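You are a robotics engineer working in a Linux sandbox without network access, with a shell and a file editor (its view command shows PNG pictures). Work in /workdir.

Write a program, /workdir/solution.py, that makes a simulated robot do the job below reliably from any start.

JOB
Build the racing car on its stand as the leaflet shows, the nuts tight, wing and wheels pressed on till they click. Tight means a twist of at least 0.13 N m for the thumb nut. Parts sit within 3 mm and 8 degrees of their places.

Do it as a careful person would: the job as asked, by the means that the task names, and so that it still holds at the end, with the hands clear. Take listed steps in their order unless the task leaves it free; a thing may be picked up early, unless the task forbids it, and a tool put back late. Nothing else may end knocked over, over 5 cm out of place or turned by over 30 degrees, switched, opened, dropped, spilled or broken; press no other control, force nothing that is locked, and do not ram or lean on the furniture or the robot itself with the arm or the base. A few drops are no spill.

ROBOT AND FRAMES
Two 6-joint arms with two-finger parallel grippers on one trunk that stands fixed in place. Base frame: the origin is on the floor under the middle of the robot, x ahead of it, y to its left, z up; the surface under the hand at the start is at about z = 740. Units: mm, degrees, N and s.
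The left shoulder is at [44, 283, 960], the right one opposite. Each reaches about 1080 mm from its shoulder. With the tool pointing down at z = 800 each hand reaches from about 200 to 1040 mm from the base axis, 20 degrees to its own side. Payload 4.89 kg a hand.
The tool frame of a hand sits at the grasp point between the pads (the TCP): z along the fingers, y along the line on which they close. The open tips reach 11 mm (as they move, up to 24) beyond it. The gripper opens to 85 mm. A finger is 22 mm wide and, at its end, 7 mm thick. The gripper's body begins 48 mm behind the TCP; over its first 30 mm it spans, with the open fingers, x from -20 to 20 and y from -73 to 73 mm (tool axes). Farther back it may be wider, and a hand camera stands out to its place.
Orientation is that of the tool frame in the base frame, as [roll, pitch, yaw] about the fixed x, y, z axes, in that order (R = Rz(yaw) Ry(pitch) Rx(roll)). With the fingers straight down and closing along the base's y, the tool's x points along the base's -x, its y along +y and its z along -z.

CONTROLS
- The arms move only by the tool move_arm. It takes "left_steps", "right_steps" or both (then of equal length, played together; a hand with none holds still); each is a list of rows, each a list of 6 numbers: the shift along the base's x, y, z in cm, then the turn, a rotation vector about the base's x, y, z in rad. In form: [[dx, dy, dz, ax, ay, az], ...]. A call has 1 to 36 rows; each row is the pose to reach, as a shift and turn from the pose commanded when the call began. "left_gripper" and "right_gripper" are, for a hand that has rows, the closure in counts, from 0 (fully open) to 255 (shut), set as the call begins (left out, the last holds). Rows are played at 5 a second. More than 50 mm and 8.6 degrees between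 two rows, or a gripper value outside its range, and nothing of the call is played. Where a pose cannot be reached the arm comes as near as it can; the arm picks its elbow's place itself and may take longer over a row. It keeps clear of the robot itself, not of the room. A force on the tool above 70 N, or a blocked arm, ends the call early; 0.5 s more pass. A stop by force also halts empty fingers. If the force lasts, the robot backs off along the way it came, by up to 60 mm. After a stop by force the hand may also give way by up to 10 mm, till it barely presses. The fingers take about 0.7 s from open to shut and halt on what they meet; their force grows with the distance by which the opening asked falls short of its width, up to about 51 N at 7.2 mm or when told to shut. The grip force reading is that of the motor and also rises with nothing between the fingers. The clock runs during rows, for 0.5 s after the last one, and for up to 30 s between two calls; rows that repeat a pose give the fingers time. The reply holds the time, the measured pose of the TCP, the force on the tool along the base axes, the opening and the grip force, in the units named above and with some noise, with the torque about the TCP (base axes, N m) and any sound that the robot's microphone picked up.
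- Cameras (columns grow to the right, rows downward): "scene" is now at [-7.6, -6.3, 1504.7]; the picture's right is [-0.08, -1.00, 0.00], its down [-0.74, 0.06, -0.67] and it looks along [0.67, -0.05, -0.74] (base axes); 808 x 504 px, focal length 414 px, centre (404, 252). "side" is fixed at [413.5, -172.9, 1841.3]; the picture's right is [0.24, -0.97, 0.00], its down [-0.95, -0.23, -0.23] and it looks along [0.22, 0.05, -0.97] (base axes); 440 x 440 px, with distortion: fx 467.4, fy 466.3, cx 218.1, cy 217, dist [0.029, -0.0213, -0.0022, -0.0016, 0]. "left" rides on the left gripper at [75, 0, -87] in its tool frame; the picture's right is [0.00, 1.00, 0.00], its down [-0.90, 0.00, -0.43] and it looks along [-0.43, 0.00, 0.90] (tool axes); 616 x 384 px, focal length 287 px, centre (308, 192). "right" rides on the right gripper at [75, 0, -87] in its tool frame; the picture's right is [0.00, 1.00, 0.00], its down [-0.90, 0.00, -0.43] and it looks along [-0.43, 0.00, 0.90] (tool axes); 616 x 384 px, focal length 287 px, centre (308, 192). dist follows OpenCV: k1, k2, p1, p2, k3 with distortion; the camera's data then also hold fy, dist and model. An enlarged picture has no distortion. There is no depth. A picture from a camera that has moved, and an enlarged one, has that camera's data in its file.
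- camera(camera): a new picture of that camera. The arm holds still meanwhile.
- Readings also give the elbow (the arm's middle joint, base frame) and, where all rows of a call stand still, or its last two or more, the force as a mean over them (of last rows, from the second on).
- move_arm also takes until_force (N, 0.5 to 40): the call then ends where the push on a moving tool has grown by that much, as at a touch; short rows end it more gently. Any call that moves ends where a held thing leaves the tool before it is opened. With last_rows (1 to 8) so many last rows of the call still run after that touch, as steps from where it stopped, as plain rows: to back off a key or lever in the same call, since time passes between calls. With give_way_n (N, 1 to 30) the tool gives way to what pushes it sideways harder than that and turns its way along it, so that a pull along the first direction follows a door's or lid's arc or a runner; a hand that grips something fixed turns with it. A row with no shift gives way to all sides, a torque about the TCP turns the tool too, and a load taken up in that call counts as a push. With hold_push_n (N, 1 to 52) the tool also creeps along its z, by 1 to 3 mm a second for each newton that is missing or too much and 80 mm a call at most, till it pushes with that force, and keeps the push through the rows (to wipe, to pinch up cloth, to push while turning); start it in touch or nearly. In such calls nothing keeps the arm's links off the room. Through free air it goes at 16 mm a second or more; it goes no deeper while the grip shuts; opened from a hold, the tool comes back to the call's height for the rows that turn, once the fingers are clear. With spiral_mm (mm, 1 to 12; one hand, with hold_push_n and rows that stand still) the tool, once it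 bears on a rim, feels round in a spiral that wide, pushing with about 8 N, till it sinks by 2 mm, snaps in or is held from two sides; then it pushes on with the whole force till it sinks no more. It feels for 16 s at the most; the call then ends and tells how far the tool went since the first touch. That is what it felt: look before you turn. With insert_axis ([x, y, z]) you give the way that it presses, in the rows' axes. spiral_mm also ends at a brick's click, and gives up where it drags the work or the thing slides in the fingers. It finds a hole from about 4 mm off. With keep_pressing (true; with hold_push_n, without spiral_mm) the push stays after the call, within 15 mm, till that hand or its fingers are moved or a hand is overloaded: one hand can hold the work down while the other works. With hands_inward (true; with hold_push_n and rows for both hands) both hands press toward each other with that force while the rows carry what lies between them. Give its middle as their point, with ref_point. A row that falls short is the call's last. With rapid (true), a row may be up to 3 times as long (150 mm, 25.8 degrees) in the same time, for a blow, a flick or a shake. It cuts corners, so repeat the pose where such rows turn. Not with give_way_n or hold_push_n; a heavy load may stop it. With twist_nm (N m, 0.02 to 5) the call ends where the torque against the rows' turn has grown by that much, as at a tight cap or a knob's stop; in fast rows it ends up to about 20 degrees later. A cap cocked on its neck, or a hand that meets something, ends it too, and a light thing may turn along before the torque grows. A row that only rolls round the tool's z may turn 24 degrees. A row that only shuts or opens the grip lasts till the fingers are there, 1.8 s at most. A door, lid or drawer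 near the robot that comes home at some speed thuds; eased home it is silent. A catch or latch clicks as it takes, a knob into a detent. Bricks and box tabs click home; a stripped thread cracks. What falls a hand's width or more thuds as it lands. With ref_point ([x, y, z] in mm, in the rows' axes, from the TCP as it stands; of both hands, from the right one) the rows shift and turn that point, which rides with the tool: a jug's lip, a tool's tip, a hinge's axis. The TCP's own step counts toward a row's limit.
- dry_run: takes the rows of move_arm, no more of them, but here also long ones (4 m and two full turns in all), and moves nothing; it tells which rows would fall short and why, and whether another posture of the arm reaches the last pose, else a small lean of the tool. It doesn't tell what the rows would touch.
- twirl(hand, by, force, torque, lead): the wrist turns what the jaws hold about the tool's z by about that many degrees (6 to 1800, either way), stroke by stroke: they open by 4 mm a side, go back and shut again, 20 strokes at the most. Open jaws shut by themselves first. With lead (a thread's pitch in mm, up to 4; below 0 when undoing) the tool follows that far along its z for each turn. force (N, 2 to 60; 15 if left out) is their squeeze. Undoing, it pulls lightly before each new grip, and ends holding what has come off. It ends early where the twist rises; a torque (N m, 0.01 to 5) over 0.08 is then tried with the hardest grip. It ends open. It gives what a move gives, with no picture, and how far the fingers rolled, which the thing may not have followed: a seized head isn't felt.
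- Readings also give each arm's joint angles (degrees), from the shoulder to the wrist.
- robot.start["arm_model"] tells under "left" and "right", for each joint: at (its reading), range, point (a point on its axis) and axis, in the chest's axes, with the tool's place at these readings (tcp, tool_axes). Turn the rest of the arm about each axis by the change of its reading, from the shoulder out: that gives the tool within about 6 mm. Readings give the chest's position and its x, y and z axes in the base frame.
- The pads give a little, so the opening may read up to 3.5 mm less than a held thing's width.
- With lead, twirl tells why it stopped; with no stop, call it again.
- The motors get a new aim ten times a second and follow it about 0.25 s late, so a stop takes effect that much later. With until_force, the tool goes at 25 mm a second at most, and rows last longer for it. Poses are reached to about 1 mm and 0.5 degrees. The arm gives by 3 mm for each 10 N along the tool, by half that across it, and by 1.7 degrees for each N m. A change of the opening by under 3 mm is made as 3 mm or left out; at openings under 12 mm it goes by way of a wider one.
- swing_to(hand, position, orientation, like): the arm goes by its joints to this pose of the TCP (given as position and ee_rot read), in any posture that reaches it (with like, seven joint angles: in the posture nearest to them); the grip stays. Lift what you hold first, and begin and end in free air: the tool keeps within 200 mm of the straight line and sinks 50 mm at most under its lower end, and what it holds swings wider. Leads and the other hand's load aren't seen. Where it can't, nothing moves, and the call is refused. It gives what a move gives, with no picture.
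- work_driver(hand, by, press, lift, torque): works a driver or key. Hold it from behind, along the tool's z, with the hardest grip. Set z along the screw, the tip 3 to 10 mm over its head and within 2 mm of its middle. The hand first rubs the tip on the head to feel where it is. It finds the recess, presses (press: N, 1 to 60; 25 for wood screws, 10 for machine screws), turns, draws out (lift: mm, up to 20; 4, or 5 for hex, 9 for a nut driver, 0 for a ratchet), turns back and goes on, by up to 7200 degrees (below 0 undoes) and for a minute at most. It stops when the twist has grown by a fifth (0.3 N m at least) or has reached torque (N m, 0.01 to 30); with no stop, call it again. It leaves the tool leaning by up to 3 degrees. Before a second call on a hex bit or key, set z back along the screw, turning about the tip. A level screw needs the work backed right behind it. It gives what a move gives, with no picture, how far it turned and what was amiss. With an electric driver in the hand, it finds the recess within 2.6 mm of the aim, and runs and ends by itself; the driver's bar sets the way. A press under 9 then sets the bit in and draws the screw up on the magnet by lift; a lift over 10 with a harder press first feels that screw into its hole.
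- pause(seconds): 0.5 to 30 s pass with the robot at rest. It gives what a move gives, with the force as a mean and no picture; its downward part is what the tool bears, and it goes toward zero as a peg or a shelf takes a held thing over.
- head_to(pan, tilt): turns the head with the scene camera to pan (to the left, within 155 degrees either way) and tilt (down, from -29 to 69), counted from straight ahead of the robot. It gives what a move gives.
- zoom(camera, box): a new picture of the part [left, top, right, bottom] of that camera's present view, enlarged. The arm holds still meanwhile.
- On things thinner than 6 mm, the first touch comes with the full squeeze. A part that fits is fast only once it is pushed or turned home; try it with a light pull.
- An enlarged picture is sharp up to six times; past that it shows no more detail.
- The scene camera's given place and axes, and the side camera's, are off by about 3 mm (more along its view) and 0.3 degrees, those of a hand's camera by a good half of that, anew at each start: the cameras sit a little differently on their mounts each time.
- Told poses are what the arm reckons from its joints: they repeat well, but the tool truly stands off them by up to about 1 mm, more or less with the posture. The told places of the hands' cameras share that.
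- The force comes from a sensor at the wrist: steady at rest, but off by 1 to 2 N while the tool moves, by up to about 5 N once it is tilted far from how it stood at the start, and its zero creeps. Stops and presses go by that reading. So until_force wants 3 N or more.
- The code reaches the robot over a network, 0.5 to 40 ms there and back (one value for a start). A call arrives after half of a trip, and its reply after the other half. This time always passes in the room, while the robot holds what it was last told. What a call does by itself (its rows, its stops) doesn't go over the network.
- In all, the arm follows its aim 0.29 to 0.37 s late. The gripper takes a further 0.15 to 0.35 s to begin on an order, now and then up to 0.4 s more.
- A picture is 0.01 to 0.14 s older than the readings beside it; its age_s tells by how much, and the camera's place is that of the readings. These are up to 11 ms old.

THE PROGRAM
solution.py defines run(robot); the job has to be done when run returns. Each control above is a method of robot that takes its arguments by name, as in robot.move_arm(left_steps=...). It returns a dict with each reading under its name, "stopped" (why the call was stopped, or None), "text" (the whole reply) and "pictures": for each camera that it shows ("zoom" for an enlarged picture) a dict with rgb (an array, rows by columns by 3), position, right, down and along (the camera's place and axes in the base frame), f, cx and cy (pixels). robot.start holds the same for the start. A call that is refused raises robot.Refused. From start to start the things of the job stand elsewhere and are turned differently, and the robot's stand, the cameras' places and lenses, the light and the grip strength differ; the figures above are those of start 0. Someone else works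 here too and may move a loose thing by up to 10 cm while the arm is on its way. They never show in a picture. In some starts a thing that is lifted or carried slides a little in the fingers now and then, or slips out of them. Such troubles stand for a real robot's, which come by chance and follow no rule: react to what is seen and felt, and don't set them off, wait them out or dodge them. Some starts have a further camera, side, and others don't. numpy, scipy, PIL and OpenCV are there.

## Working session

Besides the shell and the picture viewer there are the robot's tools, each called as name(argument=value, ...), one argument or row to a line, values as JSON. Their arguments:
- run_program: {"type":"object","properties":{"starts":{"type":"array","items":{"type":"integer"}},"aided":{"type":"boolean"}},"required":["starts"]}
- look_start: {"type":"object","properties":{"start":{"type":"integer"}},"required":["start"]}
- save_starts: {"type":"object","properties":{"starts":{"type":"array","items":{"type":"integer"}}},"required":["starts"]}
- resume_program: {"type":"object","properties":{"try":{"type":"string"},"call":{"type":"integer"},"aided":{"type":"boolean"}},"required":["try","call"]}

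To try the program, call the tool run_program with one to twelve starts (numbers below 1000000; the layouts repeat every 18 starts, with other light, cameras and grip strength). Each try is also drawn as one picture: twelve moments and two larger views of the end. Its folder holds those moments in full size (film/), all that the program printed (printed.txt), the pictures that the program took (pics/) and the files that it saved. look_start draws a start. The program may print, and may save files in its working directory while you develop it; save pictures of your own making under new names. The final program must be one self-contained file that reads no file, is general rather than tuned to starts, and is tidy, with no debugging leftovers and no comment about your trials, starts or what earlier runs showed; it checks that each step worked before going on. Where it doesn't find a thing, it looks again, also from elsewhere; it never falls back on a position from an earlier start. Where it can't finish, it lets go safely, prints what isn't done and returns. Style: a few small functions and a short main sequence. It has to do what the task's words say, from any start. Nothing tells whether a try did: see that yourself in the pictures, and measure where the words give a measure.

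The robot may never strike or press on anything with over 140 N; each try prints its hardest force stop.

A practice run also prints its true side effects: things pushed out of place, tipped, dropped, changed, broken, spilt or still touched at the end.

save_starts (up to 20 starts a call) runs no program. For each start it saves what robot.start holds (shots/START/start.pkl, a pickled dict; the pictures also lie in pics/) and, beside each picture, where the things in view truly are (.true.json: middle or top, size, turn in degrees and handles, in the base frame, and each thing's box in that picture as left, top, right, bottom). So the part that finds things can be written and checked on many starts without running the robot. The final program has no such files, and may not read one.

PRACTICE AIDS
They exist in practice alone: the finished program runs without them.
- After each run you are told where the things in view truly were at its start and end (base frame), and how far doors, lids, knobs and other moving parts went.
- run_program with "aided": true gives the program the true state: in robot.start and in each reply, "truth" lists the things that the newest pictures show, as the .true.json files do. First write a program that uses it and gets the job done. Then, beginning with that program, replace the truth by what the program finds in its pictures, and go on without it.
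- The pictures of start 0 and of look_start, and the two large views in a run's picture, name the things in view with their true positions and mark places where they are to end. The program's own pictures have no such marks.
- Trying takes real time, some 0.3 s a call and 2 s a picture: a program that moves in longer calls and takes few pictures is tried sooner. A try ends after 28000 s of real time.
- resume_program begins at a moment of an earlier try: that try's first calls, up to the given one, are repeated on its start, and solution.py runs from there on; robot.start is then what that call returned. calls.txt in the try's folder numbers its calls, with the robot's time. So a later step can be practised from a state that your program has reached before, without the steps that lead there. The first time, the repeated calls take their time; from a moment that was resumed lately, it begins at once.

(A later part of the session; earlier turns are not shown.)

```bash
cd /workdir && cat src/c_vision.py src/d_motion.py
```

```text
# ---------------------------------------------------------------- seeing

WOOD = np.array([190, 160, 115])
# Ranges of hue, saturation and brightness, once the table top has been given the colour WOOD.
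# Further ranges are what a colour looks like in glare or in deep shade.
COLOURS = {"wood": [(26, 50, 0.22, 0.56, 0.25, 9)],
           "yellow": [(31, 64, 0.6, 1, 0.14, 9), (46, 75, 0.3, 1, 0.72, 9), (38, 70, 0.2, 1, 0.96, 9)],
           "brass": [(31, 64, 0.6, 1, 0.14, 9), (42, 75, 0.2, 1, 0.72, 9), (0, 360, 0, 0.25, 0.76, 9)],
           "orange": [(12, 32, 0.56, 1, 0.2, 9), (8, 25, 0.33, 1, 0.55, 9), (8, 31, 0.33, 1, 0.7, 9)],
           "red": [(-16, 14, 0.42, 1, 0.12, 9)], "pink": [(-45, 3, 0.25, 1, 0.3, 9)],
           "purple": [(250, 318, 0.22, 1, 0.12, 9)], "green": [(90, 155, 0.25, 1, 0.12, 9)],
           "blue": [(200, 238, 0.3, 1, 0.12, 9), (200, 245, 0.15, 1, 0.8, 9)],
           "white": [(0, 360, 0, 0.22, 0.45, 9)], "grey": [(0, 360, 0, 0.26, 0.1, 0.75)],
           "metal": [(0, 360, 0, 0.45, 0, 9)],
           "dark": [(0, 360, 0, 0.3, 0, 0.45), (0, 360, 0, 0.42, 0, 0.25), (0, 360, 0, 1, 0, 0.14)]}


def coloured(rgb, colour):
    hue, saturation, value = cv2.split(cv2.cvtColor(np.maximum(rgb, 0) / np.float32(255), cv2.COLOR_RGB2HSV))
    return np.any([((hue - h0) % 360 <= h1 - h0) & (s0 <= saturation) & (saturation <= s1) & (v0 <= value)
                   & (value <= v1) for h0, h1, s0, s1, v0, v1 in COLOURS[colour]], axis=0)


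class View:
    """A picture and the pose of its camera. `blockers` are the models and poses of known things that may hide others."""

    def __init__(self, rgb, focal, centre, pose, blockers=()):
        self.rgb, self.focal, self.centre, self.pose = rgb, focal, np.array(centre, float), pose
        self.blockers, self.size = list(blockers), np.array(rgb.shape[1::-1])

    def behind(self, blockers):
        return View(self.rgb, self.focal, self.centre, self.pose, blockers)

    def local(self, pose, points):
        return apply(inverse(self.pose) @ pose, points)

    def pixels(self, local):
        return local[..., :2] / np.maximum(local[..., 2:], 1) * self.focal + self.centre

    def cut(self, point, radius, grain):
        """A small view of all within the radius of a point, with pixels of `grain` mm there."""
        local = self.local(np.eye(4), point)
        scale = local[2] / self.focal / grain
        half = int(radius * np.linalg.norm(local) / local[2] / grain)
        corner = half - self.pixels(local) * scale
        rgb = cv2.GaussianBlur(self.rgb, (0, 0), 0.4 / scale) if scale < 0.7 else self.rgb
        rgb = cv2.warpAffine(rgb, np.c_[np.eye(2) * scale, corner], (2 * half + 1,) * 2, borderValue=(-1, -1, -1))
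        return View(rgb, self.focal * scale, self.centre * scale + corner, self.pose, self.blockers)

    def paint(self, model, pose, canvas, ink):
        """Draws the solids of a model, each with the value that `ink` gives for it, if any."""
        relative, eye = inverse(self.pose) @ pose, apply(inverse(pose), self.pose[:3, 3])
        for solid in sorted(model.solids, key=lambda solid: not solid.beyond(model.solids[0], eye)):
            corners, value = apply(relative, solid.corners), ink(solid)
            front, back = corners[corners[:, 2] > 10], corners[corners[:, 2] <= 10]
            if not value or not len(front):
                continue
            cuts = front[:, None] + (back - front[:, None]) * (front[:, None, 2:] - 10) / (front[:, None] - back)[..., 2:]
            outline = self.pixels(np.vstack([front, cuts.reshape(-1, 3)]))
            cv2.fillConvexPoly(canvas, cv2.convexHull(np.round(outline * 8).astype(np.int32)), value, shift=3)
        return canvas

    def hidden(self, level):
        """Where the picture shows nothing, or a known thing that reaches higher than the level."""
        canvas = np.uint8(self.rgb[..., 0] < 0)
        for model, pose in self.blockers:
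            self.paint(model, pose, canvas, lambda solid: int(apply(pose, solid.corners)[:, 2].max() > level))
        return cv2.dilate(canvas, np.ones((3, 3))) > 0

    def from_above(self, mask, points):
        """The values of a mask where these points of the room appear."""
        spots = self.pixels(self.local(np.eye(4), points)).astype(np.float32)
        shown = np.float32(mask & ~self.hidden(points[0, 0, 2]))
        return cv2.remap(shown, spots[..., 0], spots[..., 1], cv2.INTER_LINEAR)

    def visible(self, model, pose, most=700):
        """The edge samples of a model that should show in this picture."""
        edges, eye = model.edges, apply(inverse(pose), self.pose[:3, 3])
        first, second = ((edges[:, k:k + 3] * (eye - edges[:, :3])).sum(1) > 0 for k in (6, 9))
        local = self.local(pose, edges[:, :3])
        inside = (np.abs(self.pixels(local) - self.size / 2) < self.size / 2 - 6).all(1) & (local[:, 2] > 30)
        edges = edges[inside & np.where(edges[:, 12] > 0, first | second, first != second)]
        edges = edges[np.unique(np.linspace(0, len(edges) - 1, min(most, len(edges))).astype(int))]
        for other, where in [(model, pose), *(b for b in self.blockers if b[0] is not model)]:
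            to_other = inverse(where)
            edges = edges[~other.hides(apply(to_other, self.pose[:3, 3]), apply(to_other @ pose, edges[:, :3]))]
        return edges


class Camera:
    """Takes the pictures of one camera, tinted so that the table top has the colour WOOD."""

    def __init__(self, robot, name):
        self.robot, self.name, self.first, self.gains = robot, name, robot.start["pictures"][name], None

    def view(self, picture, pose):
        rgb = picture["rgb"].astype(np.float32)
        sample = rgb[::4, ::4]
        if self.gains is None:
            warm = sample[(sample[..., 0] > 90) & (sample[..., 0] > 1.25 * sample[..., 2])]
            self.gains = np.float32(WOOD / np.median(warm, axis=0) if len(warm) > 400 else (1, 1, 1))
        wood = sample[coloured(sample * self.gains, "wood")] * self.gains
        exposure = WOOD[0] / np.percentile(wood[:, 0], 60) if len(wood) > 400 else 1
        centre = picture["cx"] - 0.5, picture["cy"] - 0.5
        return View(rgb * self.gains * np.float32(exposure), picture["f"], centre, pose)

    def snap(self, pose, points=None):
        """A new view from the camera at this pose; given points, an enlarged one that shows them."""
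        if points is None:
            return self.view(self.robot.camera(camera=self.name)["pictures"][self.name], pose)
        whole = View(self.first["rgb"], self.first["f"], (self.first["cx"], self.first["cy"]), pose)
        spots = whole.pixels(whole.local(np.eye(4), points))
        span = whole.size * np.clip((np.ptp(spots, axis=0) / whole.size).max(), 0.25, 1)
        corner = np.clip((spots.min(0) + spots.max(0) - span) / 2, 0, whole.size - span)
        frame = [int(edge) for edge in (*corner, *corner + span)]
        return self.view(self.robot.zoom(camera=self.name, box=frame)["pictures"]["zoom"], pose)


def around(point, radius):
    """Points on a ball, to frame a picture with."""
    return point + radius * np.vstack([np.eye(3), -np.eye(3), unit(np.array(list(product(BOTH, repeat=3))))])


PROFILE = np.arange(-17, 18)


def edge_evidence(view, edges, pose, reach):
    """Looks across each edge sample for steps in the picture.

    Gives the samples in the camera's frame, the direction across each, the mm per profile step, and per step the
    exact place and the weight of a colour step there.
    """
    local = view.local(pose, edges[:, :3])
    spots, scale = view.pixels(local), view.focal / local[:, 2]
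    along = unit(view.pixels(view.local(pose, edges[:, :3] + 0.1 * edges[:, 3:6])) - spots)
    across = along[:, ::-1] * [1, -1]
    stride = max(0.8, reach * np.median(scale) / 14)
    smooth = cv2.GaussianBlur(np.sqrt(view.rgb + 8) * 20, (0, 0), stride)
    line = spots[:, None] + across[:, None] * PROFILE[:, None] * stride
    lines = [np.float32(line + along[:, None] * k * stride) for k in (-2.5, 0, 2.5)]
    left, middle, right = (cv2.remap(smooth, g[..., 0], g[..., 1], cv2.INTER_LINEAR, borderMode=cv2.BORDER_REPLICATE)
                           for g in lines)
    profile = (left + middle + right) / 3
    slope = np.linalg.norm(profile[:, 2:] - profile[:, :-2], axis=2) / 2
    before, here, after = slope[:, :-2], slope[:, 1:-1], slope[:, 2:]
    peak = (here > before) & (here >= after)
    places = PROFILE[2:-2] + peak * (before - after) / np.minimum(2 * (before - 2 * here + after), -1e-6)
    strength = np.maximum(here - np.linalg.norm(left - right, axis=2)[:, 2:-2] / 5, 0) ** 3
    direction = np.c_[across, -(across * local[:, :2]).sum(1) / local[:, 2]]
    return local, direction, stride / scale, places, peak * strength / (strength + 3.5 ** 3)


def edge_rows(sights, pivot, motion, correction, reach):
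    """Stacks the evidence of all sights with how each edge moves as the thing (6) and the camera's mount (6) do."""
    stacks = []
    for view, model, pose, moves in sights:
        view = View(view.rgb, view.focal, view.centre, view.pose @ correction, view.blockers)
        pose = motion @ pose if moves else pose
        edges = view.visible(model, pose)
        if len(edges) > 5:
            local, direction, *evidence = edge_evidence(view, edges, pose, reach)
            to_pivot = inverse(motion @ pivot) @ view.pose
            point, way = apply(to_pivot, local), direction @ to_pivot[:3, :3].T * moves
            stacks.append((np.c_[way, np.cross(point, way), -direction, -np.cross(local, direction)], *evidence))
    return [np.concatenate(column) for column in zip(*stacks)]


def best_guess(slopes, grain, weights, spread):
    """Of many random steps within the spread, the one that puts most edges on colour steps."""
    steps = np.random.default_rng(0).uniform(-1.6, 1.6, (3000, len(spread))) * spread
    steps *= np.linspace(0, 1, len(steps))[:, None] ** 0.2
    some = np.arange(0, len(grain), len(grain) // 300 + 1)
    near = np.pad(cv2.GaussianBlur(np.float32(weights[some]), (7, 1), 1.4), ((0, 0), (1, 1)), constant_values=0.03)
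    index = np.clip(np.round(steps @ slopes[some].T / grain[some]) + near.shape[1] // 2, 0, near.shape[1] - 1)
    scores = near[np.arange(len(some)), index.astype(int)].mean(1)
    return steps[np.argmax(scores * (1 - 0.01 * ((steps / spread) ** 2).sum(1)))]


def align(sights, pivot, spread, mount_spread=(0,) * 6):
    """Moves a thing until its edges lie on those in the pictures.

    A sight is a view, a model, its pose and whether it moves with the thing. The spreads say how far the thing may be
    off along and about the pivot's axes, and the camera on its mount (mm, degrees). Gives the thing's motion in the
    base frame, the mount's correction, and the share of the edges that were found.
    """
    spread = np.maximum(np.r_[spread, mount_spread], 1e-3) * np.tile(np.repeat([1, np.pi / 180], 3), 2)
    widest = 2 * max(spread[:3].max(), spread[6:9].max(), 1)
    state, share = np.zeros(12), 0.0
    for stage, reach in enumerate((widest, widest / 2, 1.4, 0.9, 0.6)):
        rows = edge_rows(sights, pivot, pivot @ nudge(state[:6]) @ inverse(pivot), nudge(state[6:]), reach)
        if not rows:
            break
        slopes, grain, places, weights = rows
        step = best_guess(slopes, grain, weights, spread) if stage == 0 else np.zeros(12)
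        for width in np.geomspace(0.25 * reach, 0.15 * reach, 5):
            width = np.maximum(width, 0.8 * grain)
            miss = places * grain[:, None] - (slopes @ step)[:, None]
            pull = weights * np.exp(-0.5 * (miss / width[:, None]) ** 2)
            total = pull.sum(1)
            weighted = slopes.T * total / (total + 0.15) / width ** 2 / 8
            step += np.linalg.solve(weighted @ slopes + np.diag(spread ** -2),
                                    weighted @ ((pull * miss).sum(1) / (total + 1e-9)) - (state + step) / spread ** 2)
        state, share = state + step, np.minimum(total, 1).mean()
    return pivot @ nudge(state[:6]) @ inverse(pivot), nudge(state[6:]), share


def measure(views, model, pose, spread, pivot=None):
    """The pose of a thing that is roughly known, and the share of its edges that were found."""
    pivot = shift(*apply(pose, model.middle)) if pivot is None else pivot
    motion, _, share = align([(view, model, pose, True) for view in views], pivot, spread)
    return motion @ pose, share


def likeness(view, model, colour, poses, slack):
    """How well the model's colours match at each pose, shifted level by up to the slack; scores with poses."""
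    grain = max(0.8, model.reach / 45)
    middle = apply(poses[0], model.middle)
    patch = view.cut(middle, model.reach + 6 + slack, grain)
    names = list(dict.fromkeys([colour] + [solid.colour for solid in model.solids if solid.colour]))
    inks = {name: number + 1 for number, name in enumerate(names)}
    hidden = patch.hidden(middle[2])
    masks = np.float32(np.dstack([np.where(hidden, 0.3, coloured(patch.rgb, name)) for name in names]))
    border, found = int(slack / grain), []
    for pose in poses:
        drawn = patch.paint(model, pose, np.zeros(masks.shape[:2], np.uint8), lambda solid: inks.get(solid.colour))
        areas = np.float32(drawn[..., None] == np.arange(1, len(names) + 1))
        roots = np.sqrt(areas.sum((0, 1)) + 10)
        template = areas / roots / (areas.sum((0, 1)) / roots + 1e-6).sum()
        ring = (cv2.dilate(drawn, np.ones((9, 9))) > 0) & (cv2.dilate(drawn, np.ones((3, 3))) == 0)
        template[..., 0] -= 0.7 * ring / max(ring.sum(), 1)
        template = template[border:len(template) - border, border:len(template) - border]
        _, score, _, spot = cv2.minMaxLoc(cv2.matchTemplate(masks, np.float32(template), cv2.TM_CCORR))
        pixel = patch.pixels(patch.local(pose, model.middle)) + spot - border
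        ray = patch.pose[:3, :3] @ np.r_[(pixel - patch.centre) / patch.focal, 1]
        start, eye = apply(pose, model.middle), patch.pose[:3, 3]
        found.append((score, shift(*eye + ray * (start[2] - eye[2]) / ray[2] - start) @ pose))
    return found


def ranked(matches):
    """Scores with what they belong to, the best first."""
    return sorted(matches, key=lambda match: -match[0])


TABLE = 740.0
TABLE_GRID = np.stack(np.meshgrid(np.arange(200.0, 1150, 3), np.arange(-660.0, 660, 3), TABLE), -1)[:, :, 0]


def colour_spots(view, colour, height, size, most):
    """Points at a height over the table where a colour stands out most from its surroundings, at least `size` apart."""
    points = TABLE_GRID + (0, 0, height)
    mask = view.from_above(coloured(view.rgb, colour), points)
    amount = cv2.GaussianBlur(mask, (0, 0), size / 9) - cv2.blur(mask, (size, size))
    spots = []
    while len(spots) < most and amount.max() > 0.06:
        spots.append(points[np.unravel_index(amount.argmax(), amount.shape)])
        amount[np.linalg.norm(points - spots[-1], axis=2) < size] = 0
    return spots


def verdict(views, model, colour, pose, spread=(2, 2, 0, 0, 0, 4)):
    """How well a thing shows at a pose that is about right, by its colours and edges, and its exact pose."""
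    pose, share = measure(views, model, pose, spread)
    return np.mean([likeness(view, model, colour, [pose], 0)[0][0] + share for view in views]) / 2, pose


def recognise(views, model, colour, point, rests, slack):
    """The best match of a thing near a point of the table, as a score and a pose; `rests` are its ways to lie."""
    matches = []
    for rest, period in rests:
        poses = [shift(*point) @ turn("z", yaw) @ rest for yaw in range(0, period, 10)]
        poses = [shift(*point[:2] - apply(pose, model.middle)[:2]) @ pose for pose in poses]
        found = ranked(likeness(views[0], model, colour, poses, slack))
        for _ in range(3):
            matches += found[:1]
            found = [match for match in found if 35 < apart(match[1], found[0][1])[1] < period - 35]
    best, pose = ranked(matches)[0]
    return ranked([(0.0, pose), *(verdict(views, model, colour, pose, (3.5, 3.5, 0, 0, 0, 5))
                                  for score, pose in matches if score > max(0.25, best - 0.12))])[0]


def tumble(views, model, colour, pose, angle, count, slack):
    """Turns a thing at random by about the angle (rad) and finds each turn where the views agree; the best first."""
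    middle, eyes, matches = apply(pose, model.middle), np.array([view.pose[:3, 3] for view in views]), []
    poses = [nudge([*middle, *spin]) @ shift(*-middle) @ pose
             for spin in np.random.default_rng(0).normal(0, angle, (count, 3))]
    for turned, *sightings in zip(poses, *(likeness(view, model, colour, poses, slack) for view in views)):
        rays = unit(np.array([apply(seen, model.middle) for _, seen in sightings]) - eyes)
        across = np.eye(3) - rays[:, None] * rays[..., None]
        point = np.linalg.solve(across.sum(0) + 1e-6 * np.eye(3), (across @ eyes[..., None]).sum(0))[:, 0]
        miss = np.linalg.norm(across[0] @ (point - eyes[0]))
        matches.append((np.mean([score for score, _ in sightings]) - miss / 30, shift(*point - middle) @ turned))
    return ranked(matches)


def recognise_askew(views, model, colour, pose, slack):
    """The best match of a thing that may lie at any height and slant near a pose, from two views or more."""
    matches = []
    for _, rough in tumble(views, model, colour, pose, 2, 700, slack)[:8]:
        closer = tumble(views, model, colour, rough, 0.15, 40, 8)[0][1]
        closer = measure(views, model, closer, (2, 2, 2, 5, 5, 5))[0]
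        matches.append(verdict(views, model, colour, closer, (1, 1, 1, 2, 2, 2)))
    return ranked(matches)[0]


# ---------------------------------------------------------------- the arms

DOWN = turn("y", 180)


class Trouble(Exception):
    """A step did not go as planned."""


class Hopeless(Exception):
    """The job cannot be finished."""


def posture(sign, tool):
    """The centres of the wrist's housings and its roll angle at a pose of the tool, or None out of reach."""
    shoulder, wrist = np.array([60, 420 * sign, 960]), apply(tool, (0, 0, -242))
    way = wrist - shoulder
    if np.hypot(*way[:2]) < 220:
        return None
    swing = np.arctan2(way[1], way[0]) + sign * np.arcsin(134 / np.hypot(*way[:2]))
    across = np.array([-np.sin(swing), np.cos(swing), 0])
    x, y, z = tool[:3, 2]
    link = np.array([-z * across[1], z * across[0], x * across[1] - y * across[0]])
    housing = wrist - 100 * unit(link)
    forearm = housing + 134 * sign * across
    roll = np.degrees(np.arctan2(link @ tool[:3, 1], -link @ tool[:3, 0]))
    if np.linalg.norm(link) < 0.45 or abs(roll) > 171 or not 230 < np.linalg.norm(forearm - shoulder) < 800:
        return None
    return np.array([wrist, housing, forearm]), roll


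def straight(sign, start, goal, step):
    """Poses on the line to the goal, with the wrist rolling the way that its range allows; None out of reach."""
    relative = Rotation.from_matrix(start[:3, :3].T @ goal[:3, :3])
    quat = relative.as_quat(canonical=True)
    twist = 2 * np.arctan2(quat[2], quat[3])
    swing = (relative * Rotation.from_rotvec((0, 0, -twist))).as_rotvec()
    move = goal[:3, 3] - start[:3, 3]
    for roll in (twist, twist - np.copysign(2 * np.pi, twist)):
        count = int(max(np.linalg.norm(move) / step, np.hypot(np.linalg.norm(swing), roll) / 0.14)) + 1
        poses = [shift(*move * k) @ start @ nudge([0, 0, 0, *swing * k]) @ nudge([0, 0, 0, 0, 0, roll * k])
                 for k in np.arange(1, count + 1) / count]
        postures = [posture(sign, pose) for pose in poses]
        before = posture(sign, start)
        if all(postures) and np.abs(np.diff([p[1] for p in [before or postures[0], *postures]])).max() < 90:
            return poses
    return None


def play(robot, paths, opening=None, **options):
    """Moves hands through poses that lie a row apart; returns the last reply."""
    for first in range(0, max(map(len, paths.values())), 36):
        for hand, poses in paths.items():
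            steps = [gap(hand.aim, pose) for pose in poses[first:first + 36]]
            options[hand.side + "_steps"] = [np.r_[move / 10, spin].tolist() for move, spin in steps]
            if opening is not None:
                options[hand.side + "_gripper"] = int(round(255 * np.clip(1 - opening / WIDEST, 0, 1)))
        reply = robot.move_arm(**options)
        for hand, poses in paths.items():
            hand.aim = poses[first:first + 36][-1]
            hand.read(reply)
        if reply["stopped"]:
            break
    return reply


class Hand:
    """One arm with its gripper and camera.

    `aim` is the commanded pose of the tool and `pose` the measured one. While it has a `load`, `hold` is the tool's
    pose in the frame of that thing. From among things, `way_out` is the free pose to draw back to.
    """

    def __init__(self, robot, side):
        self.robot, self.side, self.sign = robot, side, 1 if side == "left" else -1
        self.camera, self.mount = Camera(robot, side), CAMERA
        self.load = self.hold = self.width = self.way_out = self.idle_force = None
        self.clicked = False
        self.read(robot.start)
        self.aim = self.pose

    def read(self, reply):
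        self.pose = shift(*reply[self.side + "_position"]) @ turn("xyz", reply[self.side + "_ee_rot"])
        self.opening = reply[self.side + "_opening"]
        self.force = np.array(reply.get(self.side + "_mean force", reply[self.side + "_contact_force"]))
        self.clicked |= any(sound in str(reply.get("heard")) for sound in ("snap", "click"))
        if reply.get("stopped"):
            self.aim = self.pose

    def holds(self):
        return self.width - min(7, self.width / 2) < self.opening < self.width + 3

    def check_load(self, reply):
        if self.load and ("left the tool" in (reply["stopped"] or "") or not self.holds()):
            raise Trouble(f"the {self.load.kind.name} slipped out of the fingers")

    def follow(self, poses, opening=None):
        """Moves through poses in free air, and corrects the last one if need be."""
        for _ in range(2):
            reply = play(self.robot, {self: poses + poses[-1:]}, opening)
            self.check_load(reply)
            distance, angle = apart(self.pose, poses[-1])
            if reply["stopped"] or distance > 3 and np.linalg.norm(self.force) > 9:
                raise Trouble(f"the {self.side} arm met something")
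            if distance < 3 and angle < 2:
                return
            self.aim = self.pose
            poses = self.line(poses[-1], 10)
        raise Trouble(f"the {self.side} arm did not arrive")

    def line(self, goal, step):
        poses = straight(self.sign, self.aim, goal, step)
        if poses is None:
            raise Trouble(f"the {self.side} arm cannot reach that far")
        return poses

    def move(self, goal, step=20):
        self.follow(self.line(goal, step))

    def feel(self, goal, force, step):
        """Moves gently to the goal; returns whether it touched something on the way."""
        start, way = self.aim, unit(gap(self.aim, goal)[0])
        reply = play(self.robot, {self: self.line(goal, step)}, until_force=force)
        self.check_load(reply)
        if "on the row's line" in (reply["stopped"] or ""):
            self.aim = shift(*way * (way @ gap(start, self.pose)[0])) @ start
        return bool(reply["stopped"])

    def bring(self, goal):
        """Moves the load to a pose near by, and works off what the joints' friction leaves undone."""
        self.move(goal @ self.hold, 5)
        for _ in range(3):
            miss = gap(self.carried().pose, goal)[0]
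            if np.linalg.norm(miss) < 0.3:
                return
            self.move(shift(*miss) @ self.aim)

    def grip(self, opening):
        play(self.robot, {self: [self.aim] * 5}, opening)

    def draw_back(self):
        if self.way_out is not None:
            self.move(self.way_out)
            self.way_out = None

    def look(self, *frames):
        """Lets the arm settle and takes a view for each frame of points, a whole picture for None."""
        self.read(self.robot.pause(seconds=0.5))
        if max(apart(self.aim, self.pose)) > 1.2:
            self.aim = self.pose
        return [self.camera.snap(self.pose @ self.mount, points) for points in frames]

    def calibrate(self):
        """Finds how the camera sits on its mount from where it sees the finger tips."""
        sights = []
        for opening in (12, 40, 85):
            self.grip(opening)
            view, = self.look(apply(self.pose, np.vstack([pads(85).corners, pads(12).corners])))
            sights.append((view, pads(self.opening), self.pose, False))
        self.mount = self.mount @ align(sights, self.pose, (0,) * 6, (2, 2, 3, 0.12, 0.15, 0.15))[1]

    def carried(self):
        return Thing(self.load.kind, self.pose @ inverse(self.hold))

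    def shapes(self):
        carried = [(self.load.kind.model, self.carried().pose)] if self.load else []
        return [(gripper(round(self.opening)), self.pose), *carried]
```

```bash
cd /workdir && cat src/e_parts.py src/f_bench.py
```

```text
# ---------------------------------------------------------------- the parts and their places

ONE_WAY = [np.eye(4)]
TWO_WAYS = [np.eye(4), turn("z", 180)]
UP = np.array([0.0, 0.0, 1.0])


SIDES, ENDS, BACK = (("x", 90), ("x", -90)), (("y", 90), ("y", -90)), (("x", 180),)


def any_way(axis):
    return [turn(axis, angle) for angle in range(0, 360, 15)]


@dataclass(eq=False)
class Kind:
    """A sort of part."""
    name: str
    model: Model
    colour: str             # the colour by which it is spotted
    twins: list             # turns that make no difference to it
    grips: list             # points to grip, each with the axis along which the fingers close and the width there
    tumbles: tuple          # turns from its usual way to lie to the other ones
    travel: float           # how far it slides into its place
    short: float = 0.0      # how much of that is left to do once it has been led in
    push: float = 3.0       # the force with which it is led in; more would tip the car or twist it in the fingers
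    snaps: bool = False     # whether it is pressed home from there before it is let go
    inward: tuple = (0, 0, -1)
    plain: float = 0.5      # the score from which it counts as plainly seen
    count: int = 1
    holder: Model = None    # what it stands in until it is taken

    def on_table(self, turned):
        return shift(z=-apply(turned, self.model.corners)[:, 2].min()) @ turned

    @cached_property
    def rests(self):
        """Its ways to lie, the usual one first, each as a pose over the table and the yaw after which it repeats."""
        poses = [shift(z=-(self.holder or self.model).low[2]), *(self.on_table(turn(*way)) for way in self.tumbles)]
        return [(pose, 360 // sum((pose @ twin)[2, :3] @ pose[2, :3] > 0.99 for twin in self.twins)) for pose in poses]

    def tumbled(self, pose):
        """By how many degrees a pose is off the usual way to lie."""
        return min(np.degrees(np.arccos(np.clip((pose @ twin)[2, 2], -1, 1))) for twin in self.twins)

    def leaning(self, rest):
        """Poses just over the table, level or on an edge, from which it falls into a rest."""
        yield shift(z=4) @ rest
        corners, middle = apply(rest, self.model.corners), apply(rest, self.model.middle)
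        foot = corners[corners[:, 2] < 1] - middle
        for angle, yaw in product((30, 45, 60), range(0, 360, 90)):
            leant = turn("zy", (yaw, angle))
            if apply(leant, foot)[:, 0].max() > 0.2 * np.linalg.norm(apply(leant, foot)[:, ::2], axis=1).max():
                yield shift(z=4) @ self.on_table(leant @ rest)

    @cached_property
    def holds(self):
        """The ways to hold it: the tool's pose in its frame, the width there, and how poor a hold that is."""
        holds = []
        for rank, (point, axis, width) in enumerate(self.grips):
            for lean, roll, aside, depth in product(range(0, 360, 15), (0, 180), (0, -7, 7), (9, 6, 3.5, 1, -1.5)):
                facing = turn("x", 90 * (axis == "z")) @ turn("zyz", (roll, 180 + lean, 90 * (axis == "x")))
                hold = shift(*point) @ facing @ shift(aside, 0, depth - tip(width))
                covers = depth + (6 - abs(aside) / 2) * abs(np.sin(np.radians(2 * lean))) >= 3.5
                if covers and not collide(self.model, np.eye(4), gripper(round(width + 4)), hold, 1.2):
                    holds.append((hold, width, 2 * (9 - depth) + 2 * abs(aside) + rank))
        return holds


@dataclass(eq=False)
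class Thing:
    """A part with its pose. It is `sure` once a hand has seen it there from near by."""
    kind: Kind
    pose: np.ndarray
    sure: bool = False

    @property
    def middle(self):
        return apply(self.pose, self.kind.model.middle)

    @property
    def bottom(self):
        return apply(self.pose, self.kind.model.corners)[:, 2].min()

    def holder(self):
        stands = self.kind.holder and abs(self.pose[2, 3] + self.kind.holder.low[2] - TABLE) < 2.5
        return [(self.kind.holder, self.pose)] if stands else []


chassis = Kind("chassis", CHASSIS, "dark", ONE_WAY, [((-12, -3.5, 48), "y", 20.1)], (("x", 0),), 3,
               plain=0.35, holder=STAND)
controller = Kind("controller", CONTROLLER, "red", TWO_WAYS,
                  [((0, 0, 13), "y", 25.8), ((0, 0, 13), "x", 29.9), ((0, 0, 11.4), "z", 22.7)],
                  (SIDES[0], ENDS[0], *BACK), 7, push=5.5)
receiver = Kind("receiver", RECEIVER, "yellow", ONE_WAY,
                [((0, 0, 12.5), "y", 21.7), ((0, 0, 12.5), "x", 29.7), ((0, 0, 9.3), "z", 18.6)],
                SIDES + ENDS + BACK, 7, push=5.5)
servo = Kind("servo", SERVO, "purple", ONE_WAY,
             [((0, 0, 19), "y", 15.8), ((0, 0, 16), "x", 33.9), ((0, 0, 8), "x", 33.9), ((13, 0, 13.75), "z", 27.5)],
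             (*SIDES, ("y", 90), ("y", -79)), 7, push=5)
motor = Kind("motor", MOTOR, "green", TWO_WAYS,
             [((0, 0, 21.5), "y", 44), *[((0, y, 13), "x", 26.1) for y in (0, -8, 8)]], SIDES[:1], 11.5)
battery = Kind("battery", BATTERY, "blue", TWO_WAYS,
               [*[((x, 0, 15), "y", 33.8) for x in (0, -28, 28)], ((0, 10, 11), "z", 22)], (SIDES[0], ENDS[0], *BACK),
               7, push=5.5)
strap = Kind("strap", STRAP, "orange", TWO_WAYS,
             [*[((x, 0, 11.5), "y", 11.6) for x in (0, -12, 12)], ((0, 0, 1.6), "y", 16), ((0, 3, 7.25), "z", 14.5)],
             (("x", 101), *BACK), 11, push=4.5)
nut = Kind("thumb nut", NUT, "yellow", any_way("z"), [((0, 0, z), "y", 18.9) for z in (7, 5)], (SIDES[0], *BACK), 8,
           short=3.7, push=4, count=2)
aerial = Kind("aerial", AERIAL, "pink", any_way("z"), [((0, 0, 104), "y", 4.4), ((0, 0, 27), "y", 9.8)],
              (("x", 91.5),), 16, plain=0.35, holder=BLOCK)
wing = Kind("wing", WING, "white", ONE_WAY,
            [((0, 0, 12.5), "y", 9.7), *[((5.3, y, 6), "x", 44.6) for y in (0, -30, 30)]],
            SIDES + ENDS[:1] + BACK, 10.2, short=2, snaps=True)
bumper = Kind("bumper", BUMPER, "grey", TWO_WAYS,
              [*[((0, y, 13), "x", 20) for y in (0, -36.5, 36.5)], ((4, 0, 8.2), "z", 16.4)], ENDS[:1], 23, short=16.5)
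wheel = Kind("wheel", WHEEL, "dark", any_way("y"), [((0, 0, 0), "x", 55.4)], (("x", 0), *SIDES), 15,
             short=4, push=5, snaps=True, inward=(0, 1, 0), count=4, holder=RACK)
# The easiest to tell come first, so that what they cover is not taken for one of the others.
KINDS = (wheel, battery, strap, wing, servo, motor, controller, aerial, receiver, nut, bumper)

# The leaflet's steps, with the seats in the chassis's frame.
STEPS = [(controller, shift(28, -25, 43)), (receiver, shift(-12, -25, 43)), (servo, shift(-56, -25, 43)),
         (motor, shift(70, 0, 44.5)), (battery, shift(-14, 24, 43)), (strap, shift(-14, 24, 65)),
         *[(nut, shift(x, y, 68.2)) for x, y in STUDS],
         (aerial, shift(69, -37, 43)), (wing, shift(124, 0, 89.8)), (bumper, shift(-128, 0, 43)),
         *[(wheel, shift(x, s * 67.4, 56) @ turn("z", 90 + s * 90)) for x in (100, -100) for s in BOTH]]


# ---------------------------------------------------------------- the bench and the ways over it

class Bench:
    """All that is known of the work place."""

    def __init__(self, robot):
        self.robot, self.head = robot, Camera(robot, "scene")
        self.hands = Hand(robot, "left"), Hand(robot, "right")
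        self.eye = None                     # the pose of the head's camera
        self.car = self.stand = None        # the chassis, and its pose when it is in its place
        self.fixtures = []                  # models and poses of what stays where it is
        self.loose, self.refuted = [], []   # parts on the table; sightings that were wrong
        self.fitted = []                    # kinds and seats of the parts on the car
        self.handled = set()                # the kinds of which a part may have tumbled
        self.tried = []                     # kinds and hands of the attempts that have gone wrong

    def other(self, hand):
        return self.hands[hand is self.hands[0]]

    def place(self, kind, seat):
        return (self.stand if kind is chassis else self.car.pose) @ seat

    def leave(self, thing):
        """Notes that a thing has left a hand; it has to be looked at again before it is taken."""
        thing.sure = False
        if thing is not self.car:
            self.loose.append(thing)

    def misplaced(self, slack, angle):
        """Whether the car has slid along its stand by more than the slack, or has left its bed between the cheeks."""
        along, *across = (inverse(self.stand) @ self.car.pose)[:3, 3]
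        return abs(along) > slack or np.linalg.norm(across) > 2 or apart(self.stand, self.car.pose)[1] > angle

    def strapped(self):
        """Whether the car can be lifted by its strap."""
        return [kind for kind, _ in self.fitted].count(nut) == nut.count

    def occupied(self, seat):
        return any(apart(seat, taken)[0] < 1 for _, taken in self.fitted)

    def shapes(self, without=None):
        """The models and poses of everything but the hands, what they hold, and one thing."""
        held = [without, *(hand.load for hand in self.hands)]
        things = [thing for thing in (self.car, *self.loose) if thing and thing not in held]
        return (self.fixtures + [(thing.kind.model, thing.pose) for thing in things]
                + [shape for thing in self.loose for shape in thing.holder()]
                + [(kind.model, self.car.pose @ seat) for kind, seat in self.fitted])

    def blockers(self, without=None):
        """What may hide a thing from a camera."""
        shapes = [shape for shape in self.shapes(without) if shape[0] not in (RACK, BLOCK)]
        return shapes + [shape for hand in self.hands for shape in hand.shapes()]

    def obstacles(self, hand, without=None):
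        """What a hand must keep clear of. The other hand counts if it is at work; otherwise it makes room."""
        other = self.other(hand)
        busy = other.load or other.way_out is not None
        return self.shapes(without) + ([*other.shapes(), (BULK, other.pose)] if busy else [])

    def missing(self, kind):
        known = [thing.kind for thing in (*self.loose, *(hand.load for hand in self.hands)) if thing]
        return kind.count - (known + [fitted for fitted, _ in self.fitted]).count(kind)


def free(hand, tool, opening, obstacles, margin, carried=None):
    """Whether a hand can be at a pose; `carried` is the model of its load and the tool's pose in that model's frame."""
    joints = posture(hand.sign, tool)
    moving = [(gripper(round(opening)), tool), (BULK, tool)]
    if joints is None or joints[0][:, 2].min() < TABLE + 75:
        return False
    if min(apply(pose, model.corners)[:, 2].min() for model, pose in moving) < TABLE + 1.2:
        return False
    if carried:
        moving.append((carried[0], tool @ inverse(carried[1])))
    for model, pose in obstacles:
        if any(collide(*shape, model, pose, margin) for shape in moving):
            return False
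        if model.reach > 55 and model.distance(apply(inverse(pose), joints[0])).min() < 62:
            return False
    return True


def free_line(hand, start, goal, opening, obstacles, margin, carried=None):
    poses = straight(hand.sign, start, goal, 10 + 2 * margin)
    return poses is not None and all(free(hand, pose, opening, obstacles, margin, carried) for pose in poses)


def strain(hand, tool):
    """How awkward a pose is for an arm; upright, near and with the wrist in mid range is easiest."""
    joints = posture(hand.sign, tool) if tool[2, 2] < -0.45 else None
    if joints is None:
        return np.inf
    stretch = np.linalg.norm(joints[0][2] - (60, 420 * hand.sign, 960))
    return np.degrees(np.arccos(min(-tool[2, 2], 1))) + 0.03 * abs(joints[1]) + 0.03 * stretch


def route(bench, hand, goal, opening):
    """Poses that lead up, across and down to the goal, clear of everything."""
    carried = (hand.load.kind.model, hand.hold) if hand.load else None
    obstacles, width = bench.obstacles(hand), hand.opening if hand.load else opening

    def raised(tool, height):
        shapes = [(gripper(0), tool), (BULK, tool), *([(carried[0], tool @ inverse(carried[1]))] if carried else [])]
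        return shift(z=max(0, TABLE + height - min(apply(pose, model.corners)[:, 2].min() for model, pose in shapes))) @ tool

    beside = [shift(x, y * hand.sign) @ goal for x, y in ((-20, 150), (-20, -150), (-200, 0))]
    detours = [], *([pose] for pose in beside), [shift(520, 150 * hand.sign, TABLE + 330) @ DOWN]
    for detour, height in product(detours, (70, 105, 140, 180, 230, 300)):
        corners = [hand.aim, *(raised(pose, height) for pose in (hand.aim, *detour, goal)), goal]
        legs = list(zip(corners, corners[1:], [1, *[12] * (len(detour) + 1), 1]))
        legs = [leg for leg in legs if max(apart(*leg[:2])) > 0.01]
        if all(free_line(hand, start, end, width, obstacles, margin, carried) for start, end, margin in legs):
            return [pose for start, end, _ in legs for pose in straight(hand.sign, start, end, 45) + [end]] or [goal]
    raise Trouble(f"the {hand.side} arm finds no free way")


def park(bench, hand):
    """Takes an idle hand out of the other's way and out of the head's view."""
    home = shift(400, 520 * hand.sign, TABLE + 360) @ DOWN
    if not hand.load and hand.way_out is None and apart(hand.aim, home)[0] > 20:
        hand.follow(route(bench, hand, home, hand.opening))


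def travel(bench, hand, goal, opening=None):
    park(bench, bench.other(hand))
    hand.draw_back()
    hand.follow(route(bench, hand, goal, max(hand.opening, opening or 0)), opening)


@dataclass
class Grasp:
    """A way to take a thing and to put it down again."""
    hand: Hand
    hold: np.ndarray        # the tool's pose in the thing's frame
    width: float
    tool: np.ndarray        # the tool's pose as it grips
    way_out: np.ndarray     # its pose before and after that
    goal: np.ndarray        # the thing's pose at the end


def way_out(hand, tool, opening, obstacles, carried=None):
    """A free pose that lies a straight move away from a pose among things, or None."""
    level = unit(tool[:3, 2] * (-1, -1, 0))
    for way in (UP, -tool[:3, 2], level + 0.12 * UP)[:1 if tool[2, 2] < -0.99 else 3]:
        goal = shift(*55 * way) @ tool
        if free_line(hand, tool, goal, opening, obstacles, 1.5, carried):
            return goal
    return None


def outward(kind, pose, distance):
    """The pose of a part that stands this far out of its place."""
    return pose @ shift(*-distance * np.array(kind.inward))


def arrival(hand, kind, hold, width, goal, obstacles, seated):
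    """The goal, turned as suits the arm, if a part so held can be brought there and let go; otherwise None."""
    for pose in sorted((goal @ twin for twin in kind.twins), key=lambda pose: strain(hand, pose @ hold)):
        end, hover = pose @ hold, shift(z=30) @ pose @ hold
        if strain(hand, end) == np.inf or seated and kind is nut and np.abs(hold[:2, 2:]).max() > 0.01:
            break
        if seated:
            end = outward(kind, pose, 0 if kind.snaps else kind.short) @ hold
            hover = outward(kind, pose, kind.travel + 12) @ hold
        if (free(hand, end, width + 4, obstacles, 1.5) and way_out(hand, end, width + 4, obstacles) is not None
                and free_line(hand, hover, shift(z=30) @ hover, width, obstacles, 1.5, (kind.model, hold))):
            return pose
    return None


def plan_grasp(bench, thing, goals, hands, seated=False):
    """The easiest grasp with which a thing gets to the first of the goals that can be had, or None."""
    kind, options = thing.kind, []
    for hand, (index, (hold, _, poorness)), twin in product(hands, enumerate(kind.holds), kind.twins):
        tool = thing.pose @ twin @ hold
        options.append((poorness + strain(hand, tool) + 25 * bench.tried.count((kind, hand)), hand, index, tool))
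    options = sorted((option for option in options if option[0] < np.inf), key=lambda option: option[0])
    obstacles = {hand: bench.obstacles(hand, thing) for hand in hands}
    # A thing lifts freely off what it stands in or leans against.
    untouched = {hand: [shape for shape in obstacles[hand] if not collide(kind.model, thing.pose, *shape, 2)]
                 for hand in hands}

    @cache
    def exit_pose(rank):
        _, hand, index, tool = options[rank]
        hold, width, _ = kind.holds[index]
        if free(hand, tool, width + 8, obstacles[hand], 2) and free(hand, tool, width, [], 0):
            return way_out(hand, tool, width + 8, untouched[hand], (kind.model, hold))
        return None

    for wish in goals:
        best, least, endings = None, np.inf, {}
        for rank, (cost, hand, index, tool) in enumerate(options):
            hold, width, _ = kind.holds[index]
            if cost + 20 >= least or not seated and exit_pose(rank) is None:
                continue
            if (hand, index) not in endings:
                endings[hand, index] = arrival(hand, kind, hold, width, wish, obstacles[hand], seated)
            goal = endings[hand, index]
            if goal is not None and cost + strain(hand, goal @ hold) < least and exit_pose(rank) is not None:
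                best, least = Grasp(hand, hold, width, tool, exit_pose(rank), goal), cost + strain(hand, goal @ hold)
        if best:
            return best
    return None


def viewpoint(bench, thing, earlier=()):
    """The hand and the pose of its tool from which a thing shows best, well to the side of the earlier views."""
    model, options = thing.kind.model, []
    points, shapes = apply(thing.pose, model.points[::len(model.points) // 40 + 1]), bench.shapes(thing)
    hands = [hand for hand in bench.hands if not hand.load and hand.way_out is None]
    for yaw, lean in product(range(0, 360, 30), (10, -5, -20, -35)):
        tool = turn("yz", (lean, yaw)) @ DOWN
        eye = thing.middle - (tool @ CAMERA)[:3, 2] * (190 + model.reach)
        tool = shift(*eye - (tool @ CAMERA)[:3, 3]) @ tool
        hidden = np.any([shape.hides(apply(inverse(pose), eye), apply(inverse(pose), points)) for shape, pose in shapes
                         if shape not in (RACK, BLOCK)], axis=0)
        # Only a slanting look at one of a wheel's faces tells which way round it stands.
        edge_on = max(0, 0.45 - abs((tool @ CAMERA)[:3, 2] @ thing.pose[:3, 1])) if thing.kind is wheel else 0
        same = any(view.pose[:3, 2] @ (tool @ CAMERA)[:3, 2] > 0.85 for view in earlier)
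        cost = 150 * (hidden.mean() + edge_on + same)
        options += [(cost + strain(hand, tool) + 0.05 * apart(hand.aim, tool)[1] + 0.02 * apart(hand.aim, tool)[0],
                     hand, tool) for hand in hands]
    for cost, hand, tool in sorted(options, key=lambda option: option[0]):
        if cost < np.inf and free_line(hand, shift(z=40) @ tool, tool, WIDEST, bench.obstacles(hand), 12):
            with suppress(Trouble):
                route(bench, hand, tool, WIDEST)
                return hand, tool
    raise Trouble(f"no hand can get a look at the {thing.kind.name}")
```

```bash
cd /workdir && cat src/g_finding.py
```

```text
# ---------------------------------------------------------------- finding things

def find_car(bench):
    """Finds the chassis with the head's camera, sets both hands' cameras up over it and measures it."""
    for hand in bench.hands:
        park(bench, hand)
    told = bench.head.first
    bench.eye = shift(*told["position"])
    bench.eye[:3, :3] = Rotation.from_matrix(np.c_[told["right"], told["down"], told["along"]]).as_matrix()
    scene = bench.head.snap(bench.eye)
    rests = [(np.eye(4), 360)]
    sightings = [recognise([scene], CHASSIS, "dark", (x, y, TABLE), rests, 50)
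                 for x, y, _ in colour_spots(scene, "dark", 50, 90, 10)]
    for _, seed in ranked(sightings)[:3]:
        poses = [pose for hand in bench.hands if (pose := meet_car(bench, hand, seed)) is not None]
        if len(poses) == 2:
            break
    else:
        raise Trouble("the chassis was not found")
    bench.stand, bench.car = poses[1], Thing(chassis, poses[1], True)
    seen = measure([scene], CHASSIS, bench.stand, (5, 5, 0, 0, 0, 0.3))[0]
    bench.eye = scene.pose = bench.stand @ inverse(seen) @ bench.eye
    leaflet = likeness(scene.behind([(CHASSIS, bench.stand)]), LEAFLET, "white", [bench.stand], 150)[0][1]
    leaflet = bench.stand @ shift(y=(inverse(bench.stand) @ leaflet)[1, 3])
    bench.fixtures = [(STAND, bench.stand), (LEAFLET, measure([scene], LEAFLET, leaflet, (0, 15, 0, 0, 0, 0))[0])]


def meet_car(bench, hand, seed):
    """The pose of the chassis as a hand sees it near the seed, or None."""
    travel(bench, hand, shift(*seed[:2, 3] - (20, 0), TABLE + 220) @ DOWN, WIDEST)
    view, = hand.look(None)
    hand.calibrate()
    view, = hand.look(None)
    view = view.behind(hand.shapes())
    score, pose = recognise([view], CHASSIS, "dark", seed[:3, 3], [(np.eye(4), 360)], 50)
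    pose = measure([view], CHASSIS, pose, (2, 2, 1, 0, 0, 1))[0]
    return pose if score > 0.45 else None


def head_views(bench):
    """Enlarged views from the head of all the table round the stand."""
    for hand in bench.hands:
        park(bench, hand)
    tiles = [[(x + dx, y + dy, 20) for dx in (-190, 190) for dy in (-250, 250)]
             for x in (-160, 140) for y in (-190, 190)]
    return [bench.head.snap(bench.eye, apply(bench.stand, tile)) for tile in tiles]


def clashes(bench, thing, pose, depth):
    """Whether a thing at this pose would lie deeper than this inside something else."""
    return any(collide(thing.kind.model, pose, model, where, -6 if model in (STAND, LEAFLET, CHASSIS) else -depth)
               or model.reach < 80 and apart(pose, where)[0] < 8
               for model, where in bench.shapes(thing) if model not in (RACK, BLOCK))


def needed(bench, thing):
    """The score from which a sighting counts; what lies far out may well belong to other work."""
    return thing.kind.plain + max(0, np.abs(thing.middle - bench.stand[:3, 3]).max() - 370) / 600


def spot(bench, views, kind, rests):
    """Adds the best sightings of a kind to the loose things, as far as some are missing."""
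    sightings, blockers = [], bench.blockers()
    height, size = apply(rests[0][0], kind.model.middle)[2], int(np.clip(kind.model.reach, 24, 45))
    for view in (view.behind(blockers) for view in views):
        sightings += [recognise([view], kind.model, kind.colour, (x, y, TABLE), rests, 0.5 * kind.model.reach + 6)
                      for x, y, _ in colour_spots(view, kind.colour, height, size, kind.count + 4)]
    for score, pose in ranked(sightings):
        thing = Thing(kind, pose)
        wrong = any(other.kind is kind and np.linalg.norm(other.middle - thing.middle) < 20 for other in bench.refuted)
        if score > 0.8 * needed(bench, thing) and bench.missing(kind) and not (wrong or clashes(bench, thing, pose, 2)):
            bench.loose.append(thing)


def look_at(bench, thing, earlier=()):
    """A close view of a thing from the best side that has not been tried."""
    hand, tool = viewpoint(bench, thing, earlier)
    travel(bench, hand, tool, WIDEST)
    view, = hand.look(around(thing.middle, 1.3 * thing.kind.model.reach + 30))
    return view.behind(bench.blockers(thing))


def confirm(bench, thing):
    """Has a hand measure a loose thing, and forgets it if it is not there.

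    A thing that may have tumbled, or that is hard to make out, is looked at from more than one side.
    """
    kind, handled = thing.kind, thing.kind in bench.handled
    looks, rests = (kind.model, kind.colour), kind.rests if handled else kind.rests[:1]
    views, matches = [look_at(bench, thing)] if handled else [], []
    slack, least = 110 if kind is chassis else 25 + 0.3 * kind.model.reach, needed(bench, thing)
    while len(views) < 3 and (not matches or 0.2 < matches[0][0] < least + 0.1):
        views.insert(0, look_at(bench, thing, views))
        latest = views[:1 + handled]
        matches = ranked([*matches, recognise(latest, *looks, (*thing.middle[:2], TABLE), rests, slack),
                          verdict(latest, *looks, thing.pose)])
    if handled and kind is not chassis and matches[0][0] < least + 0.1:
        score, pose = recognise_askew(views[:2], *looks, thing.pose, slack)
        if not clashes(bench, thing, pose, 5) and Thing(kind, pose).bottom > TABLE - 3:
            matches = ranked([*matches, (score - 0.05, pose)])
    if matches[0][0] > least:
        thing.pose, thing.sure = matches[0][1], True
    elif thing is bench.car:
        raise Trouble("the chassis cannot be found")
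    else:
        bench.loose.remove(thing)
        bench.refuted.append(thing)


def inspect(bench):
    """Has a hand look at each thing whose pose is in doubt."""
    while doubtful := [thing for thing in (bench.car, *bench.loose) if not thing.sure]:
        confirm(bench, max(doubtful, key=lambda thing: (thing.kind is aerial, -thing.middle[1])))


def take_stock(bench, views):
    """Looks for all that is missing in these views; returns whether everything is accounted for."""
    for tumbled in (False, True):
        for _ in range(3):
            for kind in KINDS:
                if bench.missing(kind) and (kind in bench.handled or not tumbled):
                    spot(bench, views, kind, kind.rests[1:] if tumbled else kind.rests[:1])
            refuted = len(bench.refuted)
            inspect(bench)
            if len(bench.refuted) == refuted:
                break
    return not any(map(bench.missing, KINDS))


def sweep(bench):
    """Whole views from the hands, one after the other, that take in the table round the stand."""
    for (x, y, yaw), side in product(((-30, 170, -90), (-260, 80, 0), (60, 300, 0), (-200, 300, 0)), BOTH):
        hand = bench.hands[side < 0]
        tool = shift(*bench.stand[:2, 3] + (x, y * side), TABLE + 200) @ turn("z", yaw * side) @ DOWN
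        if not hand.load and free(hand, tool, WIDEST, bench.obstacles(hand), 15):
            travel(bench, hand, tool, WIDEST)
            yield hand.look(None)


def survey(bench, most=None):
    """Looks from one place after another until everything is accounted for; returns whether it is."""
    bench.refuted.clear()
    return any(take_stock(bench, views) for views in chain([head_views(bench)], islice(sweep(bench), most)))


def search_car(bench, kind):
    """Looks from two sides for a part that may have fallen on the car."""
    views = []
    while len(views) < 2 and bench.missing(kind):
        views.append(look_at(bench, bench.car, views))
        alike = [shape for shape in views[-1].blockers if any(solid.colour == kind.colour for solid in shape[0].solids)]
        for point in colour_spots(views[-1].behind(alike), kind.colour, 60, 30, 6):
            if bench.missing(kind) and (np.abs(apply(inverse(bench.car.pose), point)[:2]) < (160, 80)).all():
                bench.loose.append(Thing(kind, shift(*point - kind.model.middle)))
                inspect(bench)


def search(bench, kind):
    """The loose things of a kind; any that is missing is looked for in all ways to lie, on the table and the car."""
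    inspect(bench)
    if bench.missing(kind):
        bench.handled.add(kind)
        survey(bench, 0)
        search_car(bench, kind)
    if bench.missing(kind):
        survey(bench)
    if things := [thing for thing in bench.loose if thing.kind is kind]:
        return things
    raise Trouble(f"the {kind.name} cannot be found")


def sight_load(hand, views):
    """Measures how the hand holds its load."""
    views, pivot = [view.behind(hand.shapes()) for view in views], hand.pose @ shift(z=tip(hand.width) - 5)
    model, known = hand.load.kind.model, hand.pose @ inverse(hand.hold)
    pose, share = measure(views, model, known, (1, 0.4, 0.3, 0.3, 1, 0.3), pivot)
    slid, better = measure(views, model, known, (4, 0.5, 4, 0.5, 6, 0.5), pivot)
    if better > share + 0.03 and max(apart(slid, pose)) > 2:
        pose, share = measure(views, model, slid, (1, 0.4, 1, 0.3, 2, 0.3), pivot)
    hand.hold = inverse(pose) @ hand.pose
    return share


def sight_car(bench, hand, *frames):
    """Measures the chassis anew, and the hand's load; returns the views."""
    views = [view.behind(bench.blockers()) for view in hand.look(*frames)]
    if hand.load is not bench.car:
        pose, share = measure(views, CHASSIS, bench.car.pose, (3, 1, 0.7, 0.1, 0.1, 0.8))
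        if share < 0.35:
            pose = measure(views, CHASSIS, bench.car.pose, (9, 2, 0.7, 0.1, 0.1, 1.5))[0]
            pose, share = measure(views, CHASSIS, pose, (1, 1, 0.7, 0.1, 0.1, 0.5))
        tilted, better = measure(views, CHASSIS, pose, (1, 1, 1.5, 2, 2, 0.7))
        if better > share + 0.02 and apart(tilted, pose)[1] > 0.9:
            pose, share = tilted, better
        if share < 0.25:
            raise Trouble("the car is not where it should be")
        bench.car.pose = pose
    if hand.load:
        sight_load(hand, views)
    return views


def free_spots(bench, kind, ways, most):
    """Poses in which a thing can be left on bare table: so many for each of these ways to lie, the handiest first."""
    view = bench.head.snap(bench.eye).behind(bench.blockers())
    wood = view.from_above(coloured(view.rgb, "wood"), TABLE_GRID) > 0.5
    # The table's front face looks like more table top.
    wood = cv2.medianBlur(np.uint8(wood & np.roll(wood, 12, axis=1)), 5)
    room = 3 * cv2.distanceTransform(wood, cv2.DIST_L2, 5)
    shapes, margin = bench.shapes() + [(CHASSIS, bench.stand)], 20 if kind is chassis else 32
    places = sorted(product(range(-380, 40, 20), range(-320, 321, 20)), key=lambda p: np.hypot(p[0] + 150, 0.8 * p[1]))

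    def roomy(pose):
        cells = np.int32((apply(pose, kind.model.points)[:, :2] - TABLE_GRID[0, 0, :2]) / 3)
        cells = np.clip(cells, 0, np.array(room.shape[::-1]) - 1)
        return (room[cells[:, 1], cells[:, 0]].min() > margin - 8
                and not any(collide(kind.model, pose, *shape, margin) for shape in shapes))

    for way in ways:
        poses = (shift(*bench.stand[:2, 3] + place, TABLE) @ turn("z", yaw) @ way
                 for place, yaw in product(places, (0, 90, -90, 180, 45, -45, 135, -135)))
        yield from islice(filter(roomy, poses), most)
```

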